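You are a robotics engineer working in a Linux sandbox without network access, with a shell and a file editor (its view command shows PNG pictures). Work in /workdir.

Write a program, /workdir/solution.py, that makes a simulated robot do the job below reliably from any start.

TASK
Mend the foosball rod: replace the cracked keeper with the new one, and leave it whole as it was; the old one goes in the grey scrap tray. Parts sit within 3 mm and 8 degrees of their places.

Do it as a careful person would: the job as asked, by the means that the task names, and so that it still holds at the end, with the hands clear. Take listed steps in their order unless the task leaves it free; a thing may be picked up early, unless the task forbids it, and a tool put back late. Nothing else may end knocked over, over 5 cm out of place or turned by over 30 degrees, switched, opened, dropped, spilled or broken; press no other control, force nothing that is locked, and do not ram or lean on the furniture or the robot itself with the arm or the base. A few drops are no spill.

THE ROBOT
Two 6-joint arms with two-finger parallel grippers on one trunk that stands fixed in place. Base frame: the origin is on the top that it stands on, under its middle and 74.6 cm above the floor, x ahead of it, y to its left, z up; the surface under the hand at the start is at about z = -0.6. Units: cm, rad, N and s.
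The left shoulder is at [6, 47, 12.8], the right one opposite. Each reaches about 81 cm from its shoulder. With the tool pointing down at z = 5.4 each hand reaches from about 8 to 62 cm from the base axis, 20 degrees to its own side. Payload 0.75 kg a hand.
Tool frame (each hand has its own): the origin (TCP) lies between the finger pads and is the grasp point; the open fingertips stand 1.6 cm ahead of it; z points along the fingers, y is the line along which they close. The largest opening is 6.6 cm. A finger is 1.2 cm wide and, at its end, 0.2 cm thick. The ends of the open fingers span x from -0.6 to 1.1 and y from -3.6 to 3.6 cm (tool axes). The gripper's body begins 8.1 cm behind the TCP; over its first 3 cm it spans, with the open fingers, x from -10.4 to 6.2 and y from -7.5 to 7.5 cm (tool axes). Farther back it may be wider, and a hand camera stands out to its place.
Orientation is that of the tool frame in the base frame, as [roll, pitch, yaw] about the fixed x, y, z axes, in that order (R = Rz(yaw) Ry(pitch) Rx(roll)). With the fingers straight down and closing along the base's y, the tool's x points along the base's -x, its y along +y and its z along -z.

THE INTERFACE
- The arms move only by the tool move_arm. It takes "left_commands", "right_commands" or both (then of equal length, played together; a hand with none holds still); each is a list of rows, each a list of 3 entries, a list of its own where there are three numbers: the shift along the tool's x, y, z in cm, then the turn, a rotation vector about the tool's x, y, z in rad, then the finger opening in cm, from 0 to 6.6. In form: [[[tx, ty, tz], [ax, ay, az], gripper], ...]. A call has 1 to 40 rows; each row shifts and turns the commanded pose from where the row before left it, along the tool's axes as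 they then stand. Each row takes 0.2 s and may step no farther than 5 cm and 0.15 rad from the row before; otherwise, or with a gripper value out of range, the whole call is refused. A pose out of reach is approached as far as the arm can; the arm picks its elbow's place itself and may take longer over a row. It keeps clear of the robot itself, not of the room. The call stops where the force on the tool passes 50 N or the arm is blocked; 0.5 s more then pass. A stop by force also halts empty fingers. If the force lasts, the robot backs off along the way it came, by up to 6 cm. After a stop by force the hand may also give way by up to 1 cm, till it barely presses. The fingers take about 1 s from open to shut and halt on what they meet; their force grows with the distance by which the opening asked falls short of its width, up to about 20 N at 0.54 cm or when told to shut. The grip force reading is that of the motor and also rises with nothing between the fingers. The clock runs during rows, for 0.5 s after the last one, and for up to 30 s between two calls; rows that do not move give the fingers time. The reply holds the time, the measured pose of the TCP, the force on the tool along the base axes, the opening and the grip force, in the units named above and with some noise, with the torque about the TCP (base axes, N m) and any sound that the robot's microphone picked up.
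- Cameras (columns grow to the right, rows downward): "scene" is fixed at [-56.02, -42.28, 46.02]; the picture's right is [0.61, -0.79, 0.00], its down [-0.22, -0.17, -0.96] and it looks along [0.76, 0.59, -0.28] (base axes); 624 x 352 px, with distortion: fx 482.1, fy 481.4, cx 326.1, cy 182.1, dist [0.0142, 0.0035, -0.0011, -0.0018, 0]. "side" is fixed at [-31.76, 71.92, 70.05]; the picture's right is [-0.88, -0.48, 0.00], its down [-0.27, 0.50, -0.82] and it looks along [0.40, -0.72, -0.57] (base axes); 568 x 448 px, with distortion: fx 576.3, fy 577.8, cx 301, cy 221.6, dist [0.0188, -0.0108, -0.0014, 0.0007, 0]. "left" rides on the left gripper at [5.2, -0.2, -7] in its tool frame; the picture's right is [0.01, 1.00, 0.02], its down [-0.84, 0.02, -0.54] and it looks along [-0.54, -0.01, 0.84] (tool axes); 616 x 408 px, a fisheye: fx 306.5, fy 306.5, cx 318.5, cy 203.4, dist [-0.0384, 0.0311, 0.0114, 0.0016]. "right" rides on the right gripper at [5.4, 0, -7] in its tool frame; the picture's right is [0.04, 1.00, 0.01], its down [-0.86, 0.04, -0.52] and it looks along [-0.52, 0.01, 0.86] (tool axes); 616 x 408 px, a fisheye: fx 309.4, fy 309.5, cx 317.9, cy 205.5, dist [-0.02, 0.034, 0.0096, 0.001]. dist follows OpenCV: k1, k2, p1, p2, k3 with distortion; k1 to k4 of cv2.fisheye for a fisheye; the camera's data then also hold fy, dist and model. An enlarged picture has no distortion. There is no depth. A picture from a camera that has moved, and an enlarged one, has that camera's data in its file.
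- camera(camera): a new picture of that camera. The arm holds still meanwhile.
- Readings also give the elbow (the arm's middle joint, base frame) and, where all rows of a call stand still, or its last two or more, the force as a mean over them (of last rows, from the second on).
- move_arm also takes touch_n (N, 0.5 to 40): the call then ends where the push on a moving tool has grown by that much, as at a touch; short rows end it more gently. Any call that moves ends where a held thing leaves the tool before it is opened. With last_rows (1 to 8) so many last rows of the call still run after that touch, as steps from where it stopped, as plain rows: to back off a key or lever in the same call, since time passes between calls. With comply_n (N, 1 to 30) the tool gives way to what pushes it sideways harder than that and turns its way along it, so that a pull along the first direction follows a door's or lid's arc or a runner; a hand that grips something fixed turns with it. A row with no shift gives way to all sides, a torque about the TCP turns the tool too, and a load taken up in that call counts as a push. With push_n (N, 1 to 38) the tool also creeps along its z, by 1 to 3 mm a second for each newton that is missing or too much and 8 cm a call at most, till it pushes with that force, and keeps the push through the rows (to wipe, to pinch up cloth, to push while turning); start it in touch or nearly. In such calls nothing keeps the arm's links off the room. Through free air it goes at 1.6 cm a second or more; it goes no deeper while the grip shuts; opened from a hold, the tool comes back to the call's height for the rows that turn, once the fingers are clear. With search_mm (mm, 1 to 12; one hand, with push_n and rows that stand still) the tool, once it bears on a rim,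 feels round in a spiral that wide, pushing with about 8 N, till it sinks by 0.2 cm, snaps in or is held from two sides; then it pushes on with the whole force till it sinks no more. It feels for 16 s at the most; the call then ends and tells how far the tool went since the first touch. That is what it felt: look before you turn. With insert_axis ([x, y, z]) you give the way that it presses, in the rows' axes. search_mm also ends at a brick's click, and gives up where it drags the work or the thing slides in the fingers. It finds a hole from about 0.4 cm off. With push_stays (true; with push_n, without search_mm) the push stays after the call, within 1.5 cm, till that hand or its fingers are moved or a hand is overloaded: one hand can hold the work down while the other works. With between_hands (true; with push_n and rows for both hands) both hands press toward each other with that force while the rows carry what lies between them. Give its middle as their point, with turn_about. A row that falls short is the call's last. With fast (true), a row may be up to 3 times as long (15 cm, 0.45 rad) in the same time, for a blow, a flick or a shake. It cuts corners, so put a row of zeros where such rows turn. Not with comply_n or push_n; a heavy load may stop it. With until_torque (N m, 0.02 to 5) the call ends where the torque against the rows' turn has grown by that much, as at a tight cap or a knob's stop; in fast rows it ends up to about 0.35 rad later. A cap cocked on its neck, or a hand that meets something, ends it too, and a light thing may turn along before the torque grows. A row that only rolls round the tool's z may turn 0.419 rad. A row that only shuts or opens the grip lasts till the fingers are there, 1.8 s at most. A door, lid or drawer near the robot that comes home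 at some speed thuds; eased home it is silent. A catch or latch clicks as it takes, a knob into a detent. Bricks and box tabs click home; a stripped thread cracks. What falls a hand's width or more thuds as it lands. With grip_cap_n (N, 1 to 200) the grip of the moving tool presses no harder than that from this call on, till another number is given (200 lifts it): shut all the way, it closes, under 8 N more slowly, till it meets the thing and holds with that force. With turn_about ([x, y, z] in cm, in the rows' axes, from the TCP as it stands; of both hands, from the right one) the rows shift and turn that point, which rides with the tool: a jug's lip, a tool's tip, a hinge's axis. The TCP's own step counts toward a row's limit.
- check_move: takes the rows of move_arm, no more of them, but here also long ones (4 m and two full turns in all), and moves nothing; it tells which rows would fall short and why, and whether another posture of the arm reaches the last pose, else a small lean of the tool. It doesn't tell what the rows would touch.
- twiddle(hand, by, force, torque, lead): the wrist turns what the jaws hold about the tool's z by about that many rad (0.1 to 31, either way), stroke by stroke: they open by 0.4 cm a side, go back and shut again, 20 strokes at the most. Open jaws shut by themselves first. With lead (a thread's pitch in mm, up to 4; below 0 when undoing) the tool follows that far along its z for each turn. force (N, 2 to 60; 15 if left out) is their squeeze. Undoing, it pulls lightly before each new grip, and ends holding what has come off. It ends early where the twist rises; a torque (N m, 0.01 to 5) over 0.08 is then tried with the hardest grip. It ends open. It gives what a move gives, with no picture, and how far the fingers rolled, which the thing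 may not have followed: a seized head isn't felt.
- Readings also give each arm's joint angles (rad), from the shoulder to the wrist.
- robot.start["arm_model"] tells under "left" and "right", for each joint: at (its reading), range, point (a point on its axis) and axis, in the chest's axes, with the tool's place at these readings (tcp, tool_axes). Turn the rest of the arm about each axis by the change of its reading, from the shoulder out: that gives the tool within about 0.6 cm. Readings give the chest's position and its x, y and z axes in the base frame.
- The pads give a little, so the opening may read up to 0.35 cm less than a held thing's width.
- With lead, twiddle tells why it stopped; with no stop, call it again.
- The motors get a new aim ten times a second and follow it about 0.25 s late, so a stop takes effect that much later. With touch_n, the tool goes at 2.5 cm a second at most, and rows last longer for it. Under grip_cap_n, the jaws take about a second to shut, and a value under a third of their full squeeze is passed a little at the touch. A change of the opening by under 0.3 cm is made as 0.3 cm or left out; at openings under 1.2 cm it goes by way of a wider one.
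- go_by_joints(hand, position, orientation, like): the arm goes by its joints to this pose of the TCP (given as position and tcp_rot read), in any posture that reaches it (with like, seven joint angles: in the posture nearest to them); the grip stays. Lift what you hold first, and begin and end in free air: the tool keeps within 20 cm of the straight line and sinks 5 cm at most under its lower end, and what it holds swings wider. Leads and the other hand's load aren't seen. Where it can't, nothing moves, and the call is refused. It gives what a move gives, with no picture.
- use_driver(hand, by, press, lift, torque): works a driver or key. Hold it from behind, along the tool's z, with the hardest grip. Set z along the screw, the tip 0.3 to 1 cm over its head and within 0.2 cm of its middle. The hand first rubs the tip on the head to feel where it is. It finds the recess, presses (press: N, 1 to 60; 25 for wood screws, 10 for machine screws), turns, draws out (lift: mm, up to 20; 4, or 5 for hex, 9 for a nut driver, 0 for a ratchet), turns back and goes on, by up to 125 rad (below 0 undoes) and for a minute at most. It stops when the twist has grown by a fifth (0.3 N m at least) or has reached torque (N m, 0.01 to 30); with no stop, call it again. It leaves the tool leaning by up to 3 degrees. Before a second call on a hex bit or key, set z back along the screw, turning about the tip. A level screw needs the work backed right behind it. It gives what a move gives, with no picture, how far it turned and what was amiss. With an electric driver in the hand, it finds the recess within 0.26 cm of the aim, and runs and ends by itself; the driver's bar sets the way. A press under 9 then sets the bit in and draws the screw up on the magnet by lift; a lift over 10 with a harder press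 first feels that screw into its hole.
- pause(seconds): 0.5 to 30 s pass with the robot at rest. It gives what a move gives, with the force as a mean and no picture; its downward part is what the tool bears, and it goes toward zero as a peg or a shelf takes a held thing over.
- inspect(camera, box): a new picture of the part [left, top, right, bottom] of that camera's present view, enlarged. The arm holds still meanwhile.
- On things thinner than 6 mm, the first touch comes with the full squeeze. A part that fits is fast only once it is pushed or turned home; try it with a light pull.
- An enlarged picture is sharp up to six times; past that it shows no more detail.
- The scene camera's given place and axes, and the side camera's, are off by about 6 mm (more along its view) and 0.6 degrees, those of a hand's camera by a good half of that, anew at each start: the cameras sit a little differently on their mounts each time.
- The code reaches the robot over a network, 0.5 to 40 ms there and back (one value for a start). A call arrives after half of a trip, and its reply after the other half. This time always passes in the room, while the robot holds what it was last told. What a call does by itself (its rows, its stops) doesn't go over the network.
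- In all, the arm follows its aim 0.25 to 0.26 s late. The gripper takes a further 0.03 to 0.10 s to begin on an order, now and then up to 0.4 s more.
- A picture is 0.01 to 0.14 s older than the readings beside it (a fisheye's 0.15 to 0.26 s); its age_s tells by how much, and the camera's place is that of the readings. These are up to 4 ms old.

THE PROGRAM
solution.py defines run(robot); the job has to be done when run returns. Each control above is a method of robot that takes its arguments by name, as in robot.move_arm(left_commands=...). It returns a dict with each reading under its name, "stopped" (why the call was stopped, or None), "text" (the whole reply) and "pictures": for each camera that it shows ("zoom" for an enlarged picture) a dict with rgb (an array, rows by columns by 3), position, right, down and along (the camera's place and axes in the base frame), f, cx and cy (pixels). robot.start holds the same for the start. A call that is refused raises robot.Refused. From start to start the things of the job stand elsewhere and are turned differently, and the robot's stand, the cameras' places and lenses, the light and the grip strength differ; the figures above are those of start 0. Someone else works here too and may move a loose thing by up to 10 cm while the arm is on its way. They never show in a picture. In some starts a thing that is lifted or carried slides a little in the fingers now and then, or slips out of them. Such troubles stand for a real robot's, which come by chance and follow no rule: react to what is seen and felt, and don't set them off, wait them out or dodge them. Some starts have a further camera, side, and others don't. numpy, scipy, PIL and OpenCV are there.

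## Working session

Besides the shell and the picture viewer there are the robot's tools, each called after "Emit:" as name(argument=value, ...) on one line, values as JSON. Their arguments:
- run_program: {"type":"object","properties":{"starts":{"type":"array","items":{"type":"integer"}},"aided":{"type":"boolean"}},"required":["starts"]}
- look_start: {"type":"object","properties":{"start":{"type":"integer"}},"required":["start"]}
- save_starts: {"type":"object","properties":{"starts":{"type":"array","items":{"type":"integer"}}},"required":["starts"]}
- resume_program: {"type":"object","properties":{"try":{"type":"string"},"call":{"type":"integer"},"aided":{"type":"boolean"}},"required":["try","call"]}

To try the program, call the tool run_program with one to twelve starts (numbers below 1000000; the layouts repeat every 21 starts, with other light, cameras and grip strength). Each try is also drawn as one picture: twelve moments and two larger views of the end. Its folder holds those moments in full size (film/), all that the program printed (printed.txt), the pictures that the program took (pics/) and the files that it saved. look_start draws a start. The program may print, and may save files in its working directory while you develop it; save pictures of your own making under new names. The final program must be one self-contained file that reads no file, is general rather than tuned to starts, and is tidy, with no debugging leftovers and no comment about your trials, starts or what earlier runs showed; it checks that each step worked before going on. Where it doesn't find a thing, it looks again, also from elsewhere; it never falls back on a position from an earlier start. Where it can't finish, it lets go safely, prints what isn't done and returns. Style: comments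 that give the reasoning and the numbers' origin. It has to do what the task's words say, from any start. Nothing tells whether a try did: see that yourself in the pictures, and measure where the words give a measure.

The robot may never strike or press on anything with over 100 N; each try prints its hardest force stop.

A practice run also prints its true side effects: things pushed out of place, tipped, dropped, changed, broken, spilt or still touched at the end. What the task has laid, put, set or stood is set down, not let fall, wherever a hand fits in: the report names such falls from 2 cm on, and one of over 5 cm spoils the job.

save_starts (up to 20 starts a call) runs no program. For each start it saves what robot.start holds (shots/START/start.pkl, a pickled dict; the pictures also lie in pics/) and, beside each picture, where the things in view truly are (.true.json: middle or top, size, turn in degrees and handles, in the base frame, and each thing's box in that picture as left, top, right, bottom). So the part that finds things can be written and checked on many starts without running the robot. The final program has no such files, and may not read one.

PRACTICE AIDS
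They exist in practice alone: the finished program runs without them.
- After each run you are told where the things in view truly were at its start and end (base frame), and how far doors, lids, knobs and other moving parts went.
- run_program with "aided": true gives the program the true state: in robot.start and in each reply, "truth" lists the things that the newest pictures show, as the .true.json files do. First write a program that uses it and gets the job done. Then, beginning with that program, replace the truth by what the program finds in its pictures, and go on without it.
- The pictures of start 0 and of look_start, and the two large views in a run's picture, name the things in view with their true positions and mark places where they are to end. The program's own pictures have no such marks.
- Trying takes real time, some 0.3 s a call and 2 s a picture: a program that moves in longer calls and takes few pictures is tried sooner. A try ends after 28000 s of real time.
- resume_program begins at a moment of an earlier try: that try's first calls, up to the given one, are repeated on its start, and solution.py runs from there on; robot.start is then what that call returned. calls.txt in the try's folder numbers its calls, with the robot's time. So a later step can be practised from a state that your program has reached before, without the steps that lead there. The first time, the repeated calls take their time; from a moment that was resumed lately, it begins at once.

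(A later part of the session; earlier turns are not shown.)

Emit:
run_program(starts=[0,2,4,5,6,8,9,10,12,14,16,19], aided=true)

```text
start 0: the program ran to its end; ended at 72 s after 56 calls; force stops 0; side effects: none; picture: runs/006_start0/film.png
truly, at the start (base frame, cm): new keeper middle [22.3, -9.3, 6.0], turned -18.0 degrees; yellow lock pin middle [13.7, -2.6, 9.4], turned -103.0 degrees; black end bumper middle [11.8, -15.0, 9.4], turned 77.0 degrees; cracked keeper middle [14.6, -2.8, 7.3], turned -103.0 degrees; grey scrap tray top [3.7, 17.8, -0.2], turned -105.0 degrees; leaflet middle [44.0, -6.5, 12.7], turned -98.0 degrees; grey scrap tray middle [3.7, 17.8, 1.1], turned -105.0 degrees; figure holder middle [-0.2, -15.1, 1.1], turned -61.0 degrees
truly, at the end (base frame, cm): new keeper middle [22.3, -9.3, 6.0], turned -18.0 degrees; yellow lock pin middle [13.7, -2.6, 9.4], turned -103.0 degrees; black end bumper middle [11.8, -15.0, 9.4], turned 77.0 degrees; cracked keeper middle [14.6, -2.8, 7.3], turned -103.0 degrees; grey scrap tray top [3.7, 17.8, -0.2], turned -105.0 degrees; grey scrap tray middle [3.7, 17.8, 1.1], turned -105.0 degrees; figure holder middle [-0.2, -15.1, 1.1], turned -61.0 degrees; leaflet middle [44.0, -6.5, 12.7], turned -98.0 degrees
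q [-9. 17.  1.  6. -4. -8.] F [0.5, 0.3, 3.9] None
r [ 15.1 -19.4  20.7] err [ 0.1   0.38 -0.19] dq [ -5. -15.   8.   6.   5.  -6.] F [2.5, 6.7, 1.7] None
r [ 15.1 -19.4  20.7] err [ 0.11  0.29 -0.13] dq [ -5. -12.   6.   6.   2.  -6.] F [1.0, 7.5, 1.8] None
r [ 15.1 -19.4  20.7] err [ 0.11  0.29 -0.13] dq [ -5. -12.   6.   6.   2.  -6.] F [2.7, 8.0, 1.9] None
r [ 13.  -16.9  20.1] err [ 0.08 -0.56  0.21] dq [  4.  18. -12.   6.  -6.   4.] F [-0.8, -6.0, -2.2] None
r [ 13.  -16.9  20.1] err [ 0.07 -0.43  0.21] dq [ 2. 15. -8.  6. -6.  2.] F [-1.5, -6.9, -2.5] None
r [ 13.  -16.9  20.1] err [ 0.07 -0.43  0.21] dq [ 2. 15. -8.  6. -6.  2.] F [-0.5, -6.3, -1.8] None
r [ 13.8 -18.1  19.5] err [ 0.06  0.18 -0.16] dq [ -4. -14.   9.   6.  -6.  -4.] F [1.8, 7.8, 2.6] None
r [ 13.8 -18.1  19.5] err [ 0.09  0.13 -0.19] dq [ -2. -13.   7.   6.  -6.  -2.] F [1.5, 7.5, 3.5] None
r [ 13.8 -18.1  19.5] err [ 0.09  0.13 -0.19] dq [ -2. -13.   7.   6.  -6.  -2.] F [1.4, 8.2, 2.6] None
r [ 13.6 -17.8  20.1] err [ 0.2  -0.11 -0.51] dq [ 3. -9. -8.  6.  3.  4.] F [0.7, -0.8, -4.1] None
r [ 13.6 -17.8  20.1] err [ 0.2  -0.1  -0.48] dq [ 3. -9. -8.  6.  3.  4.] F [1.3, -0.5, -4.8] None
r [ 13.6 -17.8  20.1] err [ 0.2  -0.1  -0.48] dq [ 3. -9. -8.  6.  3.  4.] F [-0.4, -0.6, -4.9] None
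r [ 14.1 -18.1  20.5] err [-0.01 -0.05 -0.61] dq [ -3. -11. -10.   6.   4.  -5.] F [0.2, 0.9, -5.2] None
r [ 14.1 -18.1  20.5] err [-0.01 -0.06 -0.6 ] dq [ -3. -11. -10.   6.   4.  -5.] F [0.4, 0.7, -5.2] None
r [ 14.1 -18.1  20.5] err [-0.01 -0.06 -0.6 ] dq [ -3. -11. -10.   6.   4.  -5.] F [-0.1, 1.1, -4.8] None
r [ 14.5 -17.8  20.2] err [-0.07 -0.33 -0.14] dq [-2.  3. -7.  6. -6. -4.] F [-0.3, -2.9, -3.9] None
r [ 14.5 -17.8  20.2] err [-0.06 -0.32 -0.13] dq [-2.  3. -7.  6. -6. -2.] F [-1.6, -3.6, -2.4] None
r [ 14.5 -17.8  20.2] err [-0.06 -0.32 -0.13] dq [-2.  3. -7.  6. -6. -2.] F [-1.4, -4.1, -3.2] None
r [ 14.2 -18.1  19.6] err [ 0.17  0.07 -0.07] dq [ 1. -7.  4.  6. -2.  3.] F [1.1, 5.2, 3.7] None
r [ 14.2 -18.1  19.6] err [ 0.15  0.07 -0.11] dq [-1. -7.  4.  6. -2.  2.] F [2.1, 6.1, 2.7] None
r [ 14.2 -18.1  19.6] err [ 0.15  0.07 -0.11] dq [-1. -7.  4.  6. -2.  2.] F [2.7, 6.1, 3.3] None
r [ 14.2 -18.   19.8] err [ 0.11 -0.07 -0.28] dq [-0. -3. -6.  6.  4.  2.] F [-0.3, -0.4, -3.5] None
r [ 14.2 -18.   19.8] err [ 0.11 -0.07 -0.28] dq [-0. -3. -6.  6.  4.  2.] F [-0.2, -2.2, -4.2] None
r [ 14.2 -18.   19.8] err [ 0.11 -0.06 -0.27] dq [-0. -3. -6.  6.  4.  2.] F [0.2, -1.9, -3.6] None

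start 2: the program ran to its end; ended at 74 s after 56 calls; force stops 0; side effects: none; picture: runs/006_start2/film.png
truly, at the start (base frame, cm): new keeper middle [13.2, -19.6, 5.8], turned 48.0 degrees; yellow lock pin middle [18.5, 0.1, 9.3], turned -92.0 degrees; black end bumper middle [19.0, -12.5, 9.3], turned 88.0 degrees; cracked keeper middle [19.4, 0.1, 7.2], turned -92.0 degrees; grey scrap tray top [5.2, 18.3, -0.3], turned -89.0 degrees; leaflet middle [40.5, 7.0, 12.6], turned -111.0 degrees; figure holder middle [7.4, -11.6, 1.0], turned -96.0 degrees; grey scrap tray middle [5.2, 18.3, 0.9], turned -89.0 degrees
truly, at the end (base frame, cm): new keeper middle [13.2, -19.6, 5.8], turned 48.0 degrees; yellow lock pin middle [18.5, 0.1, 9.3], turned -92.0 degrees; black end bumper middle [19.0, -12.5, 9.3], turned 88.0 degrees; cracked keeper middle [19.4, 0.1, 7.2], turned -92.0 degrees; grey scrap tray top [5.2, 18.3, -0.3], turned -89.0 degrees; grey scrap tray middle [5.2, 18.3, 0.9], turned -89.0 degrees; figure holder middle [7.4, -11.6, 1.0], turned -96.0 degrees; leaflet middle [40.5, 7.0, 12.6], turned -111.0 degrees
6, 3.8] None
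r [ 15.1 -19.4  20.7] err [ 0.07  0.49 -0.22] dq [ -7. -19.  11.   6.   2.  -9.] F [1.4, 6.5, 1.8] None
r [ 15.1 -19.4  20.7] err [ 0.09  0.45 -0.2 ] dq [ -5. -19.  11.   6.   0.  -7.] F [2.1, 7.6, 1.6] None
r [ 15.1 -19.4  20.7] err [ 0.09  0.45 -0.2 ] dq [ -5. -19.  11.   6.   0.  -7.] F [1.9, 8.8, 2.0] None
r [ 13.  -16.9  20.1] err [-0.26 -0.53  0.32] dq [-8. 19. -9.  8. -9. -8.] F [-1.1, -6.0, -1.5] None
r [ 13.  -16.9  20.1] err [-0.28 -0.45  0.29] dq [-10.  17.  -9.   8.  -8. -10.] F [-1.6, -7.2, -1.8] None
r [ 13.  -16.9  20.1] err [-0.28 -0.45  0.29] dq [-10.  17.  -9.   8.  -8. -10.] F [-1.7, -6.2, -2.3] None
r [ 13.8 -18.1  19.5] err [-0.34  0.28 -0.05] dq [-18. -11.  10.   6.  -6. -20.] F [1.3, 6.4, 3.0] None
r [ 13.8 -18.1  19.5] err [-0.33  0.26 -0.09] dq [-18. -11.   9.   6.  -6. -20.] F [1.1, 5.9, 3.0] None
r [ 13.8 -18.1  19.5] err [-0.33  0.26 -0.09] dq [-18. -11.   9.   6.  -6. -18.] F [0.6, 6.3, 3.0] None
r [ 13.6 -17.8  20.1] err [-0.21 -0.01 -0.45] dq [-11.  -7.  -8.   8.   3. -12.] F [0.7, -1.2, -4.7] None
r [ 13.6 -17.8  20.1] err [-0.21 -0.01 -0.43] dq [-11.  -7.  -8.   8.   1. -12.] F [0.7, -0.8, -3.1] None
r [ 13.6 -17.8  20.1] err [-0.21 -0.01 -0.43] dq [-11.  -7.  -8.   8.   1. -12.] F [-0.3, -1.3, -4.5] None
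r [ 14.1 -18.1  20.5] err [-0.24  0.1  -0.52] dq [-14. -13.  -5.   6.   1. -14.] F [-0.7, 1.0, -4.1] None
r [ 14.1 -18.1  20.5] err [-0.2   0.09 -0.52] dq [-12. -13.  -5.   6.   1. -12.] F [-0.7, 1.3, -5.0] None
r [ 14.1 -18.1  20.5] err [-0.2   0.09 -0.52] dq [-12. -13.  -5.   6.   1. -12.] F [-0.6, 1.2, -4.3] None
r [ 14.5 -17.8  20.2] err [-0.27 -0.21 -0.18] dq [-11.   1.  -7.   6.  -8. -11.] F [-0.8, -1.2, -1.2] None
r [ 14.5 -17.8  20.2] err [-0.26 -0.21 -0.18] dq [-11.   1.  -7.   6.  -8. -11.] F [-0.5, -0.2, -1.8] None
r [ 14.5 -17.8  20.2] err [-0.26 -0.21 -0.18] dq [-11.   1.  -7.   6.  -8. -11.] F [-1.8, 0.3, -2.8] None
r [ 14.2 -18.1  19.6] err [ 0.03  0.08 -0.22] dq [-5. -9.  3.  6. -4. -4.] F [2.4, 6.9, 3.0] None
r [ 14.2 -18.1  19.6] err [ 0.    0.05 -0.26] dq [-5. -9.  1.  6. -2. -4.] F [2.5, 7.3, 3.3] None
r [ 14.2 -18.1  19.6] err [ 0.    0.05 -0.26] dq [-5. -9.  1.  6. -2. -4.] F [2.0, 6.8, 2.6] None
r [ 14.2 -18.   19.8] err [-0.03 -0.09 -0.44] dq [-4. -5. -9.  6.  4. -4.] F [0.8, 2.2, -1.2] None
r [ 14.2 -18.   19.8] err [-0.03 -0.09 -0.44] dq [-4. -5. -9.  6.  4. -4.] F [0.8, 2.9, -0.8] None
r [ 14.2 -18.   19.8] err [-0.03 -0.09 -0.44] dq [-4. -5. -9.  6.  4. -4.] F [0.7, 3.5, -1.4] None

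start 4: the program ran to its end; ended at 73 s after 56 calls; force stops 0; side effects: none; picture: runs/006_start4/film.png
truly, at the start (base frame, cm): new keeper middle [23.7, -7.5, 5.9], turned -54.0 degrees; yellow lock pin middle [19.6, -1.0, 9.4], turned -94.0 degrees; black end bumper middle [19.7, -13.6, 9.4], turned 86.0 degrees; cracked keeper middle [20.6, -1.1, 7.3], turned -94.0 degrees; grey scrap tray top [9.0, 17.2, -0.2], turned -95.0 degrees; leaflet middle [41.2, 8.8, 12.6], turned -95.0 degrees; figure holder middle [13.2, -11.0, 1.1], turned -53.0 degrees; grey scrap tray middle [9.0, 17.2, 1.2], turned -95.0 degrees
truly, at the end (base frame, cm): new keeper middle [23.7, -7.5, 5.9], turned -54.0 degrees; yellow lock pin middle [19.6, -1.0, 9.4], turned -94.0 degrees; black end bumper middle [19.7, -13.6, 9.4], turned 86.0 degrees; cracked keeper middle [20.6, -1.1, 7.3], turned -94.0 degrees; grey scrap tray top [9.0, 17.2, -0.2], turned -95.0 degrees; grey scrap tray middle [9.0, 17.2, 1.2], turned -95.0 degrees; figure holder middle [13.2, -11.0, 1.1], turned -53.0 degrees; leaflet middle [41.2, 8.8, 12.6], turned -95.0 degrees
-9.] F [0.5, 0.0, 4.1] None
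r [ 15.1 -19.4  20.7] err [ 0.07  0.38 -0.14] dq [ -5. -14.   8.   6.   4.  -9.] F [1.2, 6.7, 2.1] None
r [ 15.1 -19.4  20.7] err [ 0.05  0.35 -0.12] dq [ -5. -14.   8.   6.   3.  -9.] F [1.5, 7.2, 1.7] None
r [ 15.1 -19.4  20.7] err [ 0.05  0.35 -0.12] dq [ -5. -14.   8.   6.   3.  -9.] F [1.9, 7.9, 1.6] None
r [ 13.  -16.9  20.1] err [-0.03 -0.36  0.08] dq [-3. 12. -9.  6. -1. -5.] F [-0.7, -6.6, -2.5] None
r [ 13.  -16.9  20.1] err [-0.06 -0.32  0.06] dq [-5. 10. -9.  6. -1. -5.] F [-0.7, -6.9, -2.5] None
r [ 13.  -16.9  20.1] err [-0.06 -0.32  0.06] dq [-5. 10. -9.  6. -1. -5.] F [-0.5, -7.2, -2.5] None
r [ 13.8 -18.1  19.5] err [-0.11  0.29 -0.25] dq [-11. -16.   9.   6.  -2. -13.] F [1.4, 7.8, 2.7] None
r [ 13.8 -18.1  19.5] err [-0.03  0.2  -0.26] dq [ -7. -14.   7.   6.  -2.  -9.] F [1.4, 6.9, 2.7] None
r [ 13.8 -18.1  19.5] err [-0.03  0.2  -0.26] dq [ -7. -14.   7.   6.  -2.  -9.] F [1.0, 6.9, 1.5] None
r [ 13.6 -17.8  20.1] err [ 0.06 -0.13 -0.72] dq [ -1. -10. -13.   6.   6.  -3.] F [0.4, 0.7, -5.3] None
r [ 13.6 -17.8  20.1] err [ 0.05 -0.13 -0.71] dq [ -1. -10. -13.   6.   6.  -3.] F [0.9, 0.2, -4.1] None
r [ 13.6 -17.8  20.1] err [ 0.05 -0.13 -0.71] dq [ -1. -10. -13.   6.   6.  -3.] F [1.4, -0.6, -5.9] None
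r [ 14.1 -18.1  20.5] err [-0.08  0.06 -0.62] dq [ -7. -15.  -7.   6.   4. -10.] F [0.0, 1.4, -5.3] None
r [ 14.1 -18.1  20.5] err [-0.06  0.05 -0.61] dq [ -7. -15.  -7.   6.   4.  -9.] F [-0.3, 0.4, -5.0] None
r [ 14.1 -18.1  20.5] err [-0.06  0.05 -0.61] dq [ -7. -15.  -7.   6.   4.  -9.] F [-0.8, 0.6, -5.8] None
r [ 14.5 -17.8  20.2] err [-0.1  -0.21 -0.25] dq [-5.  1. -9.  6. -2. -7.] F [-1.6, -1.4, -2.8] None
r [ 14.5 -17.8  20.2] err [-0.09 -0.2  -0.25] dq [-4.  1. -9.  6. -2. -7.] F [-1.6, -2.9, -2.6] None
r [ 14.5 -17.8  20.2] err [-0.09 -0.2  -0.25] dq [-4.  1. -9.  6. -2. -7.] F [-0.6, -1.4, -1.5] None
r [ 14.2 -18.1  19.6] err [ 0.1   0.1  -0.15] dq [ -3. -11.   6.   6.  -5.  -5.] F [2.7, 7.9, 2.7] None
r [ 14.2 -18.1  19.6] err [ 0.09  0.08 -0.18] dq [ -3. -11.   4.   6.  -4.  -5.] F [2.7, 6.5, 3.0] None
r [ 14.2 -18.1  19.6] err [ 0.09  0.08 -0.18] dq [ -3. -11.   4.   6.  -4.  -5.] F [2.8, 6.1, 3.1] None
r [ 14.2 -18.   19.8] err [ 0.04 -0.05 -0.35] dq [-2. -7. -5.  6.  2. -5.] F [1.2, 2.1, -1.9] None
r [ 14.2 -18.   19.8] err [ 0.04 -0.05 -0.35] dq [-2. -7. -5.  6.  2. -5.] F [1.8, 3.1, -0.5] None
r [ 14.2 -18.   19.8] err [ 0.04 -0.05 -0.35] dq [-2. -7. -5.  6.  2. -5.] F [1.3, 2.2, -1.8] None

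start 5: the program ran to its end; ended at 74 s after 56 calls; force stops 0; side effects: none; picture: runs/006_start5/film.png
truly, at the start (base frame, cm): new keeper middle [19.1, -16.0, 6.3], turned 85.0 degrees; yellow lock pin middle [11.1, -1.9, 9.8], turned -102.0 degrees; black end bumper middle [9.4, -14.4, 9.8], turned 78.0 degrees; cracked keeper middle [12.0, -2.1, 7.6], turned -102.0 degrees; grey scrap tray top [1.9, 18.6, 0.1], turned -121.0 degrees; leaflet middle [39.4, -4.8, 13.0], turned -115.0 degrees; grey scrap tray middle [1.9, 18.6, 1.5], turned -121.0 degrees
truly, at the end (base frame, cm): 
9.4  20.7] err [-0.06  0.33 -0.29] dq [-11. -10.   1.   6.  11.  -9.] F [1.4, 6.8, 2.0] None
r [ 15.1 -19.4  20.7] err [-0.08  0.3  -0.25] dq [-11.  -8.  -1.   6.  10.  -9.] F [2.0, 7.2, 1.6] None
r [ 15.1 -19.4  20.7] err [-0.08  0.3  -0.25] dq [-11.  -8.  -1.   6.  10.  -9.] F [1.6, 6.9, 1.1] None
r [ 13.  -16.9  20.1] err [ 0.09 -0.46  0.12] dq [  2.  17. -14.   6.   1.   3.] F [-1.0, -5.9, -2.9] None
r [ 13.  -16.9  20.1] err [ 0.05 -0.42  0.1 ] dq [  1.  17. -14.   6.   1.   1.] F [0.0, -6.1, -2.4] None
r [ 13.  -16.9  20.1] err [ 0.05 -0.42  0.1 ] dq [  1.  17. -14.   6.   1.   1.] F [-0.9, -7.1, -2.7] None
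r [ 13.8 -18.1  19.5] err [ 0.    0.21 -0.17] dq [ -7. -11.   4.   6.   2.  -5.] F [1.0, 6.5, 2.1] None
r [ 13.8 -18.1  19.5] err [ 0.04  0.17 -0.21] dq [ -5. -11.   2.   6.   2.  -5.] F [1.7, 7.6, 3.0] None
r [ 13.8 -18.1  19.5] err [ 0.04  0.17 -0.21] dq [ -5. -11.   2.   6.   2.  -5.] F [0.9, 7.0, 3.4] None
r [ 13.6 -17.8  20.1] err [ 0.11 -0.19 -0.69] dq [  1.  -7. -16.   6.  10.   0.] F [0.1, 0.0, -5.4] None
r [ 13.6 -17.8  20.1] err [ 0.01 -0.13 -0.67] dq [ -3.  -7. -15.   6.   8.  -3.] F [0.7, 0.4, -5.0] None
r [ 13.6 -17.8  20.1] err [ 0.01 -0.13 -0.67] dq [ -3.  -7. -15.   6.   8.  -3.] F [0.8, -0.8, -4.6] None
r [ 14.1 -18.1  20.5] err [-0.07 -0.14 -0.75] dq [ -6.  -8. -17.   6.  11.  -4.] F [-0.3, 1.5, -4.9] None
r [ 14.1 -18.1  20.5] err [-0.05 -0.14 -0.72] dq [ -4.  -8. -17.   6.  10.  -4.] F [-0.8, 0.7, -4.8] None
r [ 14.1 -18.1  20.5] err [-0.05 -0.14 -0.72] dq [ -4.  -8. -17.   6.  10.  -4.] F [-1.0, 0.8, -5.1] None
r [ 14.5 -17.8  20.2] err [-0.15 -0.3  -0.18] dq [ -5.   6. -12.   6.   2.  -6.] F [-1.3, -4.2, -2.1] None
r [ 14.5 -17.8  20.2] err [-0.12 -0.29 -0.16] dq [ -5.   6. -12.   6.   2.  -4.] F [-1.0, -3.7, -2.7] None
r [ 14.5 -17.8  20.2] err [-0.12 -0.29 -0.16] dq [ -5.   6. -12.   6.   2.  -4.] F [-0.9, -4.1, -3.6] None
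r [ 14.2 -18.1  19.6] err [ 0.12  0.07 -0.06] dq [-1. -4.  1.  6.  3. -1.] F [2.8, 5.2, 3.3] None
r [ 14.2 -18.1  19.6] err [ 0.11  0.07 -0.12] dq [-1. -4. -1.  6.  5. -1.] F [2.3, 5.1, 2.7] None
r [ 14.2 -18.1  19.6] err [ 0.11  0.07 -0.13] dq [-1. -4. -1.  6.  5. -1.] F [2.5, 4.7, 3.5] None
r [ 14.2 -18.   19.8] err [ 0.06 -0.06 -0.3 ] dq [ -3.  -0. -11.   6.  11.  -1.] F [-0.5, 0.9, -2.2] None
r [ 14.2 -18.   19.8] err [ 0.06 -0.06 -0.3 ] dq [ -3.  -0. -11.   6.  11.  -1.] F [-0.1, 0.8, -2.0] None
r [ 14.2 -18.   19.8] err [ 0.06 -0.06 -0.29] dq [ -3.  -0. -11.   6.  11.  -1.] F [1.0, -0.4, -2.0] None

start 6: the program ran to its end; ended at 73 s after 56 calls; force stops 0; side effects: none; picture: runs/006_start6/film.png
truly, at the start (base frame, cm): new keeper middle [26.3, -10.4, 6.3], turned -112.0 degrees; yellow lock pin middle [17.0, -1.4, 9.8], turned -92.0 degrees; black end bumper middle [17.5, -14.0, 9.8], turned 88.0 degrees; cracked keeper middle [18.0, -1.4, 7.7], turned -92.0 degrees; grey scrap tray top [2.9, 17.1, 0.1], turned -103.0 degrees; leaflet middle [45.3, 5.5, 13.0], turned -88.0 degrees; grey scrap tray middle [2.9, 17.1, 1.4], turned -103.0 degrees; figure holder middle [1.8, -15.4, 1.5], turned -148.0 degrees
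truly, at the end (base frame, cm): new keeper middle [26.3, -10.4, 6.3], turned -112.0 degrees; yellow lock pin middle [17.0, -1.4, 9.8], turned -92.0 degrees; black end bumper middle [17.5, -14.0, 9.8], turned 88.0 degrees; cracked keeper middle [18.0, -1.4, 7.7], turned -92.0 degrees; grey scrap tray top [2.9, 17.1, 0.1], turned -103.0 degrees; grey scrap tray middle [2.9, 17.1, 1.4], turned -103.0 degrees; figure holder middle [1.8, -15.4, 1.5], turned -148.0 degrees; leaflet middle [45.3, 5.5, 13.0], turned -88.0 degrees
.3, 4.1] None
r [ 15.1 -19.4  20.7] err [-0.05  0.38 -0.5 ] dq [-11. -15.  -3.  10.  13. -13.] F [1.9, 7.3, 1.6] None
r [ 15.1 -19.4  20.7] err [-0.05  0.34 -0.44] dq [-11. -14.  -3.  10.  11. -13.] F [2.3, 8.0, 1.9] None
r [ 15.1 -19.4  20.7] err [-0.05  0.34 -0.44] dq [-11. -14.  -3.  10.  11. -13.] F [2.7, 7.6, 1.3] None
r [ 13.  -16.9  20.1] err [-0.14 -0.51  0.01] dq [ -6.  16. -17.  10.  -1. -10.] F [-1.3, -6.4, -1.5] None
r [ 13.  -16.9  20.1] err [-0.18 -0.46 -0.01] dq [ -8.  15. -15.  10.  -1. -10.] F [-0.5, -6.5, -3.3] None
r [ 13.  -16.9  20.1] err [-0.18 -0.46 -0.01] dq [ -8.  15. -15.  10.  -1. -10.] F [-0.4, -7.8, -3.0] None
r [ 13.8 -18.1  19.5] err [-0.13  0.17 -0.27] dq [-12. -14.   4.  10.  -4. -13.] F [1.3, 8.4, 2.8] None
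r [ 13.8 -18.1  19.5] err [-0.11  0.15 -0.29] dq [-11. -13.   4.  10.  -2. -13.] F [0.7, 8.1, 3.4] None
r [ 13.8 -18.1  19.5] err [-0.11  0.14 -0.29] dq [-11. -13.   4.  10.  -2. -13.] F [0.8, 8.5, 3.1] None
r [ 13.6 -17.8  20.1] err [-0.01 -0.19 -0.77] dq [ -4.  -9. -16.  10.   5.  -6.] F [1.0, 0.4, -5.9] None
r [ 13.6 -17.8  20.1] err [-0.01 -0.2  -0.76] dq [ -4.  -9. -16.  10.   5.  -6.] F [0.8, -0.5, -5.2] None
r [ 13.6 -17.8  20.1] err [-0.01 -0.2  -0.76] dq [ -4.  -9. -16.  10.   5.  -6.] F [0.0, -0.4, -5.3] None
r [ 14.1 -18.1  20.5] err [-0.21 -0.04 -0.73] dq [-13. -11. -12.  10.   4. -12.] F [-0.1, 0.9, -5.2] None
r [ 14.1 -18.1  20.5] err [-0.2  -0.04 -0.72] dq [-11. -11. -12.  10.   4. -10.] F [0.5, 1.2, -5.5] None
r [ 14.1 -18.1  20.5] err [-0.2  -0.04 -0.71] dq [-11. -11. -12.  10.   4. -10.] F [-1.2, 1.1, -4.9] None
r [ 14.5 -17.8  20.2] err [-0.26 -0.26 -0.22] dq [-12.   3.  -9.  10.  -6. -12.] F [-1.5, -3.9, -2.6] None
r [ 14.5 -17.8  20.2] err [-0.25 -0.25 -0.19] dq [-12.   3.  -9.  10.  -6. -12.] F [-1.6, -4.1, -3.9] None
r [ 14.5 -17.8  20.2] err [-0.24 -0.25 -0.19] dq [-12.   3.  -9.  10.  -6. -12.] F [-2.3, -3.6, -2.7] None
r [ 14.2 -18.1  19.6] err [0.01 0.12 0.  ] dq [-6. -7.  8. 10. -7. -9.] F [2.9, 6.3, 2.8] None
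r [ 14.2 -18.1  19.6] err [ 0.01  0.12 -0.03] dq [-6. -7.  8. 10. -5. -9.] F [2.4, 5.6, 4.0] None
r [ 14.2 -18.1  19.6] err [ 0.01  0.12 -0.03] dq [-6. -7.  8. 10. -5. -9.] F [2.3, 5.5, 2.3] None
r [ 14.2 -18.   19.8] err [-0.02 -0.02 -0.2 ] dq [-6. -3. -2. 10.  1. -9.] F [1.4, 0.7, -0.7] None
r [ 14.2 -18.   19.8] err [-0.02 -0.02 -0.2 ] dq [-6. -3. -2. 10.  1. -9.] F [1.1, 1.5, 0.0] None
r [ 14.2 -18.   19.8] err [-0.02 -0.02 -0.2 ] dq [-6. -3. -2. 10.  1. -9.] F [0.0, 1.4, 0.6] None

start 8: the program ran to its end; ended at 73 s after 56 calls; force stops 0; side effects: none; picture: runs/006_start8/film.png
truly, at the start (base frame, cm): new keeper middle [-0.3, -19.8, 6.2], turned 76.0 degrees; yellow lock pin middle [10.0, -0.9, 9.6], turned -104.0 degrees; black end bumper middle [7.8, -13.3, 9.6], turned 76.0 degrees; cracked keeper middle [10.9, -1.1, 7.5], turned -104.0 degrees; grey scrap tray top [-0.4, 20.3, 0.0], turned -94.0 degrees; leaflet middle [32.0, -9.0, 12.9], turned -88.0 degrees; grey scrap tray middle [-0.4, 20.3, 1.5], turned -94.0 degrees
truly, at the end (base frame, cm): new keeper middle [-0.3, -19.8, 6.2], turned 76.0 degrees; yellow lock pin middle [10.0, -0.9, 9.6], turned -104.0 degrees; black end bumper middle [7.8, -13.3, 9.6], turned 76.0 degrees; cracked keeper middle [10.9, -1.1, 7.5], turned -104.0 degrees; grey scrap tray top [-0.4, 20.3, 0.0], turned -94.0 degrees; grey scrap tray middle [-0.4, 20.3, 1.5], turned -94.0 degrees; leaflet middle [32.0, -9.0, 12.9], turned -88.0 degrees; figure holder middle [-8.8, -12.1, 1.3], turned -126.0 degrees
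-0.14  0.28 -0.31] dq [-16. -10.  -1.  11.   8. -19.] F [1.8, 8.4, 1.7] None
r [ 15.1 -19.4  20.7] err [-0.14  0.24 -0.3 ] dq [-16. -10.  -1.  11.   8. -17.] F [1.6, 8.9, 1.0] None
r [ 15.1 -19.4  20.7] err [-0.14  0.24 -0.3 ] dq [-16. -10.  -1.  11.   8. -17.] F [2.3, 7.9, 1.3] None
r [ 13.  -16.9  20.1] err [-0.32 -0.67  0.09] dq [-13.  26. -23.  11.  -1. -15.] F [-0.6, -6.6, -2.8] None
r [ 13.  -16.9  20.1] err [-0.35 -0.6   0.12] dq [-15.  24. -20.  11.   1. -16.] F [-1.5, -8.2, -4.5] None
r [ 13.  -16.9  20.1] err [-0.35 -0.59  0.12] dq [-15.  24. -20.  11.   1. -16.] F [-0.6, -7.2, -2.6] None
r [ 13.8 -18.1  19.5] err [-0.31 -0.   -0.24] dq [-18.  -4.  -4.  11.  -2. -21.] F [2.1, 7.7, 2.5] None
r [ 13.8 -18.1  19.5] err [-0.29 -0.04 -0.29] dq [-18.  -4.  -5.  11.  -2. -19.] F [1.6, 7.7, 3.1] None
r [ 13.8 -18.1  19.5] err [-0.29 -0.04 -0.29] dq [-18.  -4.  -5.  11.  -2. -19.] F [1.8, 8.0, 2.8] None
r [ 13.6 -17.8  20.1] err [-0.12 -0.26 -0.65] dq [-10.  -0. -22.  11.  12. -11.] F [0.8, -1.5, -3.9] None
r [ 13.6 -17.8  20.1] err [-0.11 -0.21 -0.57] dq [-10.  -0. -20.  11.  10. -11.] F [0.3, -1.6, -5.7] None
r [ 13.6 -17.8  20.1] err [-0.11 -0.21 -0.57] dq [-10.  -0. -18.  11.  10. -11.] F [1.1, -1.1, -5.1] None
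r [ 14.1 -18.1  20.5] err [-0.24 -0.13 -0.81] dq [-14.  -6. -20.  11.  11. -18.] F [-0.5, 1.1, -4.9] None
r [ 14.1 -18.1  20.5] err [-0.2  -0.14 -0.79] dq [-12.  -6. -20.  11.  11. -16.] F [-0.2, 0.5, -4.4] None
r [ 14.1 -18.1  20.5] err [-0.2  -0.14 -0.79] dq [-12.  -6. -20.  11.  11. -16.] F [-1.3, 0.6, -5.4] None
r [ 14.5 -17.8  20.2] err [-0.34 -0.31 -0.29] dq [-16.   8. -17.  11.   3. -20.] F [-1.6, -4.0, -2.3] None
r [ 14.5 -17.8  20.2] err [-0.33 -0.3  -0.29] dq [-16.   8. -17.  11.   3. -20.] F [-2.0, -3.8, -3.2] None
r [ 14.5 -17.8  20.2] err [-0.33 -0.3  -0.28] dq [-16.   8. -17.  11.   3. -20.] F [-1.7, -4.1, -2.7] None
r [ 14.2 -18.1  19.6] err [-0.05  0.03 -0.09] dq [-10.  -2.  -1.  11.   2. -13.] F [1.5, 6.0, 3.3] None
r [ 14.2 -18.1  19.6] err [-0.05  0.03 -0.1 ] dq [-10.  -2.  -1.  11.   2. -13.] F [2.2, 4.5, 3.4] None
r [ 14.2 -18.1  19.6] err [-0.05  0.03 -0.1 ] dq [-10.  -2.  -1.  11.   2. -13.] F [1.9, 5.4, 2.7] None
r [ 14.2 -18.   19.8] err [-0.1  -0.1  -0.27] dq [ -9.   2. -10.  11.   8. -13.] F [1.6, 0.9, 0.6] None
r [ 14.2 -18.   19.8] err [-0.1  -0.1  -0.27] dq [ -9.   2. -10.  11.   8. -13.] F [0.4, 1.8, 0.1] None
r [ 14.2 -18.   19.8] err [-0.1  -0.1  -0.27] dq [ -9.   2. -10.  11.   8. -13.] F [1.8, 2.1, -0.6] None

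start 9: the program ran to its end; ended at 72 s after 56 calls; force stops 0; side effects: none; picture: runs/006_start9/film.png
truly, at the start (base frame, cm): new keeper middle [9.5, -0.3, 5.6], turned -7.0 degrees; yellow lock pin middle [17.5, -1.8, 9.1], turned -98.0 degrees; black end bumper middle [16.7, -14.4, 9.1], turned 82.0 degrees; cracked keeper middle [18.4, -2.0, 6.9], turned -98.0 degrees; grey scrap tray top [3.4, 17.1, -0.5], turned -99.0 degrees; leaflet middle [41.7, -9.2, 12.3], turned -80.0 degrees; figure holder middle [5.8, -14.4, 0.8], turned -70.0 degrees; grey scrap tray middle [3.4, 17.1, 0.9], turned -99.0 degrees
truly, at the end (base frame, cm): new keeper middle [9.5, -0.3, 5.6], turned -7.0 degrees; yellow lock pin middle [17.5, -1.8, 9.1], turned -98.0 degrees; black end bumper middle [16.7, -14.4, 9.1], turned 82.0 degrees; cracked keeper middle [18.4, -2.0, 6.9], turned -98.0 degrees; grey scrap tray top [3.4, 17.1, -0.5], turned -99.0 degrees; figure holder middle [5.8, -14.4, 0.8], turned -70.0 degrees; grey scrap tray middle [3.4, 17.1, 0.9], turned -99.0 degrees; leaflet middle [41.7, -9.2, 12.3], turned -80.0 degrees
ne
r [ 15.1 -19.4  20.7] err [-0.14  0.31 -3.48] dq [-11. -27. -92.   4. 116. -12.] F [2.0, 8.0, 1.6] None
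r [ 15.1 -19.4  20.7] err [-0.14  0.31 -3.48] dq [-11. -27. -92.   4. 116. -12.] F [3.3, 7.7, 1.6] None
r [ 13.  -16.9  20.1] err [-0.2  -0.41 -3.  ] dq [  -6.    4. -104.    6.  108.   -8.] F [-1.1, -6.9, -2.5] None
r [ 13.  -16.9  20.1] err [-0.25 -0.38 -2.99] dq [  -8.    2. -104.    6.  108.   -8.] F [-1.6, -7.8, -1.6] None
r [ 13.  -16.9  20.1] err [-0.25 -0.38 -2.99] dq [  -8.    2. -104.    6.  108.   -8.] F [-0.7, -8.0, -2.0] None
r [ 13.8 -18.1  19.5] err [-0.26  0.26 -3.27] dq [-14. -27. -83.   6. 108. -16.] F [1.0, 7.2, 1.6] None
r [ 13.8 -18.1  19.5] err [-0.24  0.23 -3.32] dq [-12. -27. -85.   6. 108. -14.] F [0.9, 8.4, 2.1] None
r [ 13.8 -18.1  19.5] err [-0.24  0.22 -3.32] dq [-12. -27. -85.   6. 108. -14.] F [2.0, 7.3, 1.5] None
r [ 13.6 -17.8  20.1] err [-0.1  -0.1  -3.72] dq [  -6.  -23. -102.    6.  115.   -6.] F [-0.2, -1.2, -3.8] None
r [ 13.6 -17.8  20.1] err [-0.1  -0.1  -3.69] dq [  -6.  -23. -100.    6.  115.   -6.] F [0.4, -1.0, -4.4] None
r [ 13.6 -17.8  20.1] err [-0.1  -0.1  -3.69] dq [  -6.  -23. -100.    6.  115.   -6.] F [1.1, -1.5, -4.8] None
r [ 14.1 -18.1  20.5] err [-0.27 -0.08 -3.94] dq [ -12.  -29. -106.    6.  116.  -12.] F [-0.2, 1.5, -4.8] None
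r [ 14.1 -18.1  20.5] err [-0.25 -0.12 -3.91] dq [ -10.  -27. -106.    6.  114.  -12.] F [-0.7, 1.4, -5.0] None
r [ 14.1 -18.1  20.5] err [-0.25 -0.12 -3.91] dq [ -10.  -27. -106.    6.  114.  -12.] F [0.0, 2.2, -5.2] None
r [ 14.5 -17.8  20.2] err [-0.33 -0.36 -3.58] dq [ -11.  -13. -106.    6.  109.  -12.] F [-0.4, -2.5, -3.8] None
r [ 14.5 -17.8  20.2] err [-0.32 -0.36 -3.58] dq [ -11.  -13. -106.    6.  109.  -12.] F [-1.1, -2.7, -3.5] None
r [ 14.5 -17.8  20.2] err [-0.32 -0.36 -3.58] dq [ -11.  -13. -106.    6.  109.  -12.] F [-1.1, -1.7, -2.5] None
r [ 14.2 -18.1  19.6] err [ 0.02  0.09 -3.27] dq [ -5. -23. -86.   6. 110.  -6.] F [1.4, 6.8, 2.6] None
r [ 14.2 -18.1  19.6] err [ 0.02  0.08 -3.28] dq [ -5. -23. -88.   6. 110.  -6.] F [3.0, 6.5, 2.5] None
r [ 14.2 -18.1  19.6] err [ 0.02  0.08 -3.28] dq [ -5. -23. -88.   6. 110.  -6.] F [2.1, 5.6, 3.1] None
r [ 14.2 -18.   19.8] err [-0.04 -0.05 -3.45] dq [ -5. -19. -98.   6. 116.  -5.] F [1.6, 0.9, -2.1] None
r [ 14.2 -18.   19.8] err [-0.04 -0.05 -3.45] dq [ -5. -19. -98.   6. 116.  -5.] F [0.5, 0.5, -2.6] None
r [ 14.2 -18.   19.8] err [-0.04 -0.05 -3.45] dq [ -5. -19. -98.   6. 116.  -5.] F [0.4, 0.2, -3.5] None

start 10: the program ran to its end; ended at 75 s after 56 calls; force stops 0; side effects: none; picture: runs/006_start10/film.png
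truly, at the start (base frame, cm): new keeper middle [11.7, -24.4, 5.6], turned -17.0 degrees; yellow lock pin middle [12.0, -5.3, 9.1], turned -97.0 degrees; black end bumper middle [11.3, -17.9, 9.1], turned 83.0 degrees; cracked keeper middle [12.9, -5.5, 7.0], turned -97.0 degrees; grey scrap tray top [2.0, 14.8, -0.5], turned -101.0 degrees; leaflet middle [30.9, -2.9, 12.3], turned -104.0 degrees
truly, at the end (base frame, cm): new keeper middle [11.7, -24.4, 5.6], turned -17.0 degrees; yellow lock pin middle [12.0, -5.3, 9.1], turned -97.0 degrees; black end bumper middle [11.3, -17.9, 9.1], turned 83.0 degrees; cracked keeper middle [12.9, -5.5, 7.0], turned -97.0 degrees; grey scrap tray top [2.0, 14.8, -0.5], turned -101.0 degrees; grey scrap tray middle [2.0, 14.8, 0.8], turned -101.0 degrees; leaflet middle [30.9, -2.9, 12.3], turned -104.0 degrees; figure holder middle [-6.5, -14.6, 0.8], turned -50.0 degrees
0.05  0.5  -0.39] dq [-16. -26.  13.  13.  -3. -21.] F [2.2, 8.1, 1.7] None
r [ 15.1 -19.4  20.7] err [-0.06  0.47 -0.38] dq [-16. -26.  13.  13.  -3. -21.] F [1.5, 8.4, 1.6] None
r [ 15.1 -19.4  20.7] err [-0.06  0.47 -0.38] dq [-16. -26.  13.  13.  -3. -21.] F [1.6, 8.0, 1.1] None
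r [ 13.  -16.9  20.1] err [ 0.03 -0.25  0.02] dq [ -6.   1.  -0.  13.  -9. -11.] F [-0.8, -7.3, -2.1] None
r [ 13.  -16.9  20.1] err [-0.02 -0.19 -0.01] dq [ -8.   0.  -0.  13.  -8. -13.] F [-1.0, -7.9, -2.5] None
r [ 13.  -16.9  20.1] err [-0.02 -0.19 -0.01] dq [ -8.   0.  -0.  13.  -8. -13.] F [-1.3, -7.7, -2.4] None
r [ 13.8 -18.1  19.5] err [-0.02  0.42 -0.42] dq [-12. -28.  16.  13.  -6. -17.] F [2.1, 6.6, 2.7] None
r [ 13.8 -18.1  19.5] err [-0.01  0.41 -0.46] dq [-12. -28.  14.  13.  -6. -17.] F [1.0, 6.9, 3.2] None
r [ 13.8 -18.1  19.5] err [-0.01  0.41 -0.46] dq [-12. -28.  14.  13.  -6. -17.] F [0.8, 5.8, 2.6] None
r [ 13.6 -17.8  20.1] err [ 0.14  0.07 -0.92] dq [ -6. -24.  -8.  13.   5. -11.] F [0.5, -0.2, -4.8] None
r [ 13.6 -17.8  20.1] err [ 0.13  0.07 -0.92] dq [ -6. -24.  -8.  13.   5. -11.] F [1.1, -0.9, -4.8] None
r [ 13.6 -17.8  20.1] err [ 0.13  0.07 -0.91] dq [ -6. -24.  -6.  13.   5. -11.] F [0.6, 0.2, -4.3] None
r [ 14.1 -18.1  20.5] err [-0.14  0.16 -1.06] dq [-14. -29.  -9.  13.   4. -19.] F [0.7, 2.2, -4.5] None
r [ 14.1 -18.1  20.5] err [-0.11  0.15 -1.04] dq [-12. -27.  -9.  13.   4. -18.] F [-0.5, 0.7, -4.9] None
r [ 14.1 -18.1  20.5] err [-0.11  0.15 -1.04] dq [-12. -27.  -7.  13.   4. -18.] F [-1.0, 1.7, -5.1] None
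r [ 14.5 -17.8  20.2] err [-0.14 -0.13 -0.59] dq [-12. -13.  -5.  13.  -6. -18.] F [-0.5, -1.4, -2.5] None
r [ 14.5 -17.8  20.2] err [-0.14 -0.13 -0.59] dq [-12. -13.  -5.  13.  -6. -18.] F [-1.2, -1.7, -2.4] None
r [ 14.5 -17.8  20.2] err [-0.14 -0.13 -0.59] dq [-12. -13.  -5.  13.  -6. -18.] F [0.1, -1.2, -2.5] None
r [ 14.2 -18.1  19.6] err [ 0.14  0.16 -0.53] dq [ -5. -23.   6.  13.  -4. -11.] F [2.4, 6.6, 1.9] None
r [ 14.2 -18.1  19.6] err [ 0.14  0.15 -0.56] dq [ -5. -23.   4.  13.  -4. -11.] F [1.8, 6.8, 2.8] None
r [ 14.2 -18.1  19.6] err [ 0.14  0.15 -0.56] dq [ -5. -23.   4.  13.  -4. -11.] F [2.4, 7.3, 2.7] None
r [ 14.2 -18.   19.8] err [ 0.11  0.01 -0.74] dq [ -5. -19.  -6.  13.   2. -11.] F [0.0, 0.6, -2.6] None
r [ 14.2 -18.   19.8] err [ 0.11  0.01 -0.73] dq [ -5. -19.  -6.  13.   2. -11.] F [-0.5, 1.9, -2.5] None
r [ 14.2 -18.   19.8] err [ 0.11  0.01 -0.73] dq [ -5. -19.  -6.  13.   2. -11.] F [-0.2, 1.1, -3.2] None

start 12: the program ran to its end; ended at 73 s after 56 calls; force stops 0; side effects: none; picture: runs/006_start12/film.png
truly, at the start (base frame, cm): new keeper middle [11.9, -20.7, 5.7], turned -77.0 degrees; yellow lock pin middle [8.4, -2.2, 9.2], turned -104.0 degrees; black end bumper middle [6.2, -14.6, 9.2], turned 76.0 degrees; cracked keeper middle [9.4, -2.4, 7.1], turned -104.0 degrees; grey scrap tray top [0.2, 17.8, -0.4], turned -97.0 degrees; leaflet middle [36.4, -11.6, 12.5], turned -111.0 degrees; figure holder middle [-0.3, -12.1, 0.9], turned 64.0 degrees; grey scrap tray middle [0.2, 17.8, 1.1], turned -97.0 degrees
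truly, at the end (base frame, cm): new keeper middle [11.9, -20.7, 5.7], turned -77.0 degrees; yellow lock pin middle [8.4, -2.2, 9.2], turned -104.0 degrees; black end bumper middle [6.2, -14.6, 9.2], turned 76.0 degrees; cracked keeper middle [9.4, -2.4, 7.1], turned -104.0 degrees; grey scrap tray top [0.2, 17.8, -0.4], turned -97.0 degrees; grey scrap tray middle [0.2, 17.8, 1.1], turned -97.0 degrees; figure holder middle [-0.3, -12.1, 0.9], turned 64.0 degrees; leaflet middle [36.4, -11.6, 12.5], turned -111.0 degrees
] None
r [ 15.1 -19.4  20.7] err [-0.12  0.33 -0.21] dq [-12. -10.   3.   6.   8. -10.] F [0.5, 7.9, 1.7] None
r [ 15.1 -19.4  20.7] err [-0.12  0.29 -0.21] dq [-11. -10.   3.   6.   6. -10.] F [1.2, 7.7, 1.7] None
r [ 15.1 -19.4  20.7] err [-0.12  0.29 -0.21] dq [-11. -10.   3.   6.   6. -10.] F [0.7, 7.6, 2.2] None
r [ 13.  -16.9  20.1] err [-0.13 -0.49  0.19] dq [ -5.  17. -11.   8.  -6.  -6.] F [-0.7, -7.3, -1.8] None
r [ 13.  -16.9  20.1] err [-0.16 -0.43  0.15] dq [ -6.  15. -11.   8.  -4.  -6.] F [0.1, -7.9, -2.8] None
r [ 13.  -16.9  20.1] err [-0.16 -0.43  0.15] dq [ -6.  15. -11.   8.  -4.  -6.] F [-1.5, -6.4, -3.0] None
r [ 13.8 -18.1  19.5] err [-0.14  0.11 -0.11] dq [-11.  -9.   7.   8.  -8. -12.] F [1.5, 7.5, 2.8] None
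r [ 13.8 -18.1  19.5] err [-0.11  0.07 -0.13] dq [ -9.  -9.   5.   8.  -8. -10.] F [1.0, 6.8, 2.9] None
r [ 13.8 -18.1  19.5] err [-0.11  0.07 -0.13] dq [ -9.  -9.   5.   8.  -8. -10.] F [1.5, 8.0, 3.0] None
r [ 13.6 -17.8  20.1] err [-0.05 -0.19 -0.57] dq [ -4.  -5. -13.   8.   5.  -5.] F [0.1, -0.4, -5.2] None
r [ 13.6 -17.8  20.1] err [-0.05 -0.19 -0.56] dq [ -4.  -5. -13.   8.   3.  -5.] F [-1.1, -0.8, -5.6] None
r [ 13.6 -17.8  20.1] err [-0.05 -0.19 -0.56] dq [ -4.  -5. -13.   8.   3.  -5.] F [0.6, -0.7, -5.4] None
r [ 14.1 -18.1  20.5] err [-0.14 -0.11 -0.71] dq [ -7.  -9. -15.   8.   6.  -9.] F [0.3, 0.6, -5.8] None
r [ 14.1 -18.1  20.5] err [-0.13 -0.12 -0.7 ] dq [ -7.  -9. -14.   8.   6.  -9.] F [-1.3, 0.5, -5.5] None
r [ 14.1 -18.1  20.5] err [-0.13 -0.12 -0.7 ] dq [ -7.  -9. -14.   8.   6.  -9.] F [-0.6, 1.2, -5.3] None
r [ 14.5 -17.8  20.2] err [-0.16 -0.37 -0.22] dq [ -7.   5. -12.   6.  -6.  -9.] F [-1.8, -3.9, -3.8] None
r [ 14.5 -17.8  20.2] err [-0.15 -0.35 -0.22] dq [ -7.   5. -12.   6.  -4.  -8.] F [-1.3, -3.3, -3.0] None
r [ 14.5 -17.8  20.2] err [-0.15 -0.35 -0.22] dq [ -7.   5. -12.   6.  -4.  -8.] F [-2.2, -3.8, -2.5] None
r [ 14.2 -18.1  19.6] err [ 0.05 -0.01 -0.05] dq [-3. -5.  4.  8. -7. -2.] F [2.2, 7.5, 3.8] None
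r [ 14.2 -18.1  19.6] err [ 0.05 -0.02 -0.07] dq [-3. -5.  4.  8. -7. -2.] F [2.5, 7.0, 3.2] None
r [ 14.2 -18.1  19.6] err [ 0.04 -0.02 -0.07] dq [-3. -5.  4.  8. -7. -2.] F [2.3, 5.6, 3.8] None
r [ 14.2 -18.   19.8] err [ 0.01 -0.16 -0.24] dq [-3. -1. -6.  8. -1. -2.] F [1.6, -0.5, -2.6] None
r [ 14.2 -18.   19.8] err [ 0.01 -0.16 -0.24] dq [-3. -1. -6.  8. -1. -2.] F [0.2, 0.9, -2.5] None
r [ 14.2 -18.   19.8] err [ 0.01 -0.15 -0.23] dq [-3. -1. -6.  8. -1. -2.] F [0.4, 0.3, -2.7] None

start 14: the program ran to its end; ended at 74 s after 56 calls; force stops 0; side effects: none; picture: runs/006_start14/film.png
truly, at the start (base frame, cm): new keeper middle [22.5, -13.7, 6.3], turned -59.0 degrees; yellow lock pin middle [16.5, -1.5, 9.8], turned -94.0 degrees; black end bumper middle [16.7, -14.1, 9.8], turned 86.0 degrees; cracked keeper middle [17.5, -1.6, 7.7], turned -94.0 degrees; grey scrap tray top [2.4, 18.6, 0.2], turned -105.0 degrees; leaflet middle [43.6, 4.6, 13.1], turned -85.0 degrees; figure holder middle [7.3, -11.4, 1.5], turned -104.0 degrees; grey scrap tray middle [2.4, 18.6, 1.6], turned -105.0 degrees
truly, at the end (base frame, cm): new keeper middle [22.5, -13.7, 6.3], turned -59.0 degrees; yellow lock pin middle [16.5, -1.5, 9.8], turned -94.0 degrees; black end bumper middle [16.7, -14.1, 9.8], turned 86.0 degrees; cracked keeper middle [17.5, -1.6, 7.7], turned -94.0 degrees; grey scrap tray top [2.4, 18.6, 0.2], turned -105.0 degrees; grey scrap tray middle [2.4, 18.6, 1.6], turned -105.0 degrees; figure holder middle [7.3, -11.4, 1.5], turned -104.0 degrees; leaflet middle [43.6, 4.6, 13.1], turned -85.0 degrees
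, 1.7, 4.2] None
r [ 15.1 -19.4  20.7] err [ 0.03  0.37 -0.24] dq [ -5. -14.   6.   4.   6.  -5.] F [2.0, 8.1, 1.4] None
r [ 15.1 -19.4  20.7] err [ 0.08  0.28 -0.19] dq [ -4. -14.   6.   4.   3.  -4.] F [1.7, 7.7, 0.9] None
r [ 15.1 -19.4  20.7] err [ 0.08  0.28 -0.19] dq [ -4. -14.   6.   4.   3.  -4.] F [1.5, 6.8, 1.5] None
r [ 13.  -16.9  20.1] err [ 0.03 -0.51  0.22] dq [  2.  17. -11.   3.  -4.   2.] F [-1.3, -6.7, -3.3] None
r [ 13.  -16.9  20.1] err [ 0.01 -0.48  0.22] dq [ 2. 15. -9.  3. -4.  1.] F [-0.2, -6.2, -2.9] None
r [ 13.  -16.9  20.1] err [ 0.01 -0.47  0.22] dq [ 2. 15. -9.  3. -4.  1.] F [-1.7, -7.4, -2.6] None
r [ 13.8 -18.1  19.5] err [ 0.    0.11 -0.27] dq [ -4. -11.   3.   3.  -2.  -4.] F [1.4, 7.7, 3.3] None
r [ 13.8 -18.1  19.5] err [ 0.02  0.08 -0.29] dq [ -2. -11.   2.   3.  -2.  -4.] F [1.8, 8.2, 2.7] None
r [ 13.8 -18.1  19.5] err [ 0.02  0.08 -0.29] dq [ -2. -11.   2.   3.  -2.  -4.] F [0.5, 8.7, 3.0] None
r [ 13.6 -17.8  20.1] err [ 0.14 -0.18 -0.61] dq [  4.  -7. -13.   3.   6.   4.] F [0.5, -1.8, -5.8] None
r [ 13.6 -17.8  20.1] err [ 0.11 -0.17 -0.6 ] dq [  4.  -7. -13.   3.   5.   2.] F [0.6, -0.3, -5.0] None
r [ 13.6 -17.8  20.1] err [ 0.11 -0.17 -0.6 ] dq [  4.  -7. -13.   3.   5.   2.] F [0.2, 0.5, -5.3] None
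r [ 14.1 -18.1  20.5] err [-0.13 -0.08 -0.82] dq [ -5. -13. -15.   3.   8.  -7.] F [-0.5, 0.3, -5.3] None
r [ 14.1 -18.1  20.5] err [-0.13 -0.12 -0.77] dq [ -5. -11. -15.   3.   6.  -7.] F [-0.1, 0.3, -3.9] None
r [ 14.1 -18.1  20.5] err [-0.13 -0.12 -0.77] dq [ -5. -11. -15.   3.   6.  -7.] F [-0.7, 1.6, -4.7] None
r [ 14.5 -17.8  20.2] err [-0.12 -0.31 -0.33] dq [ -4.   3. -12.   4.  -1.  -4.] F [-1.7, -3.7, -3.3] None
r [ 14.5 -17.8  20.2] err [-0.1  -0.3  -0.32] dq [ -2.   3. -12.   4.  -1.  -4.] F [-1.8, -2.7, -3.3] None
r [ 14.5 -17.8  20.2] err [-0.1  -0.3  -0.32] dq [ -2.   3. -12.   4.  -1.  -4.] F [-1.7, -3.7, -3.0] None
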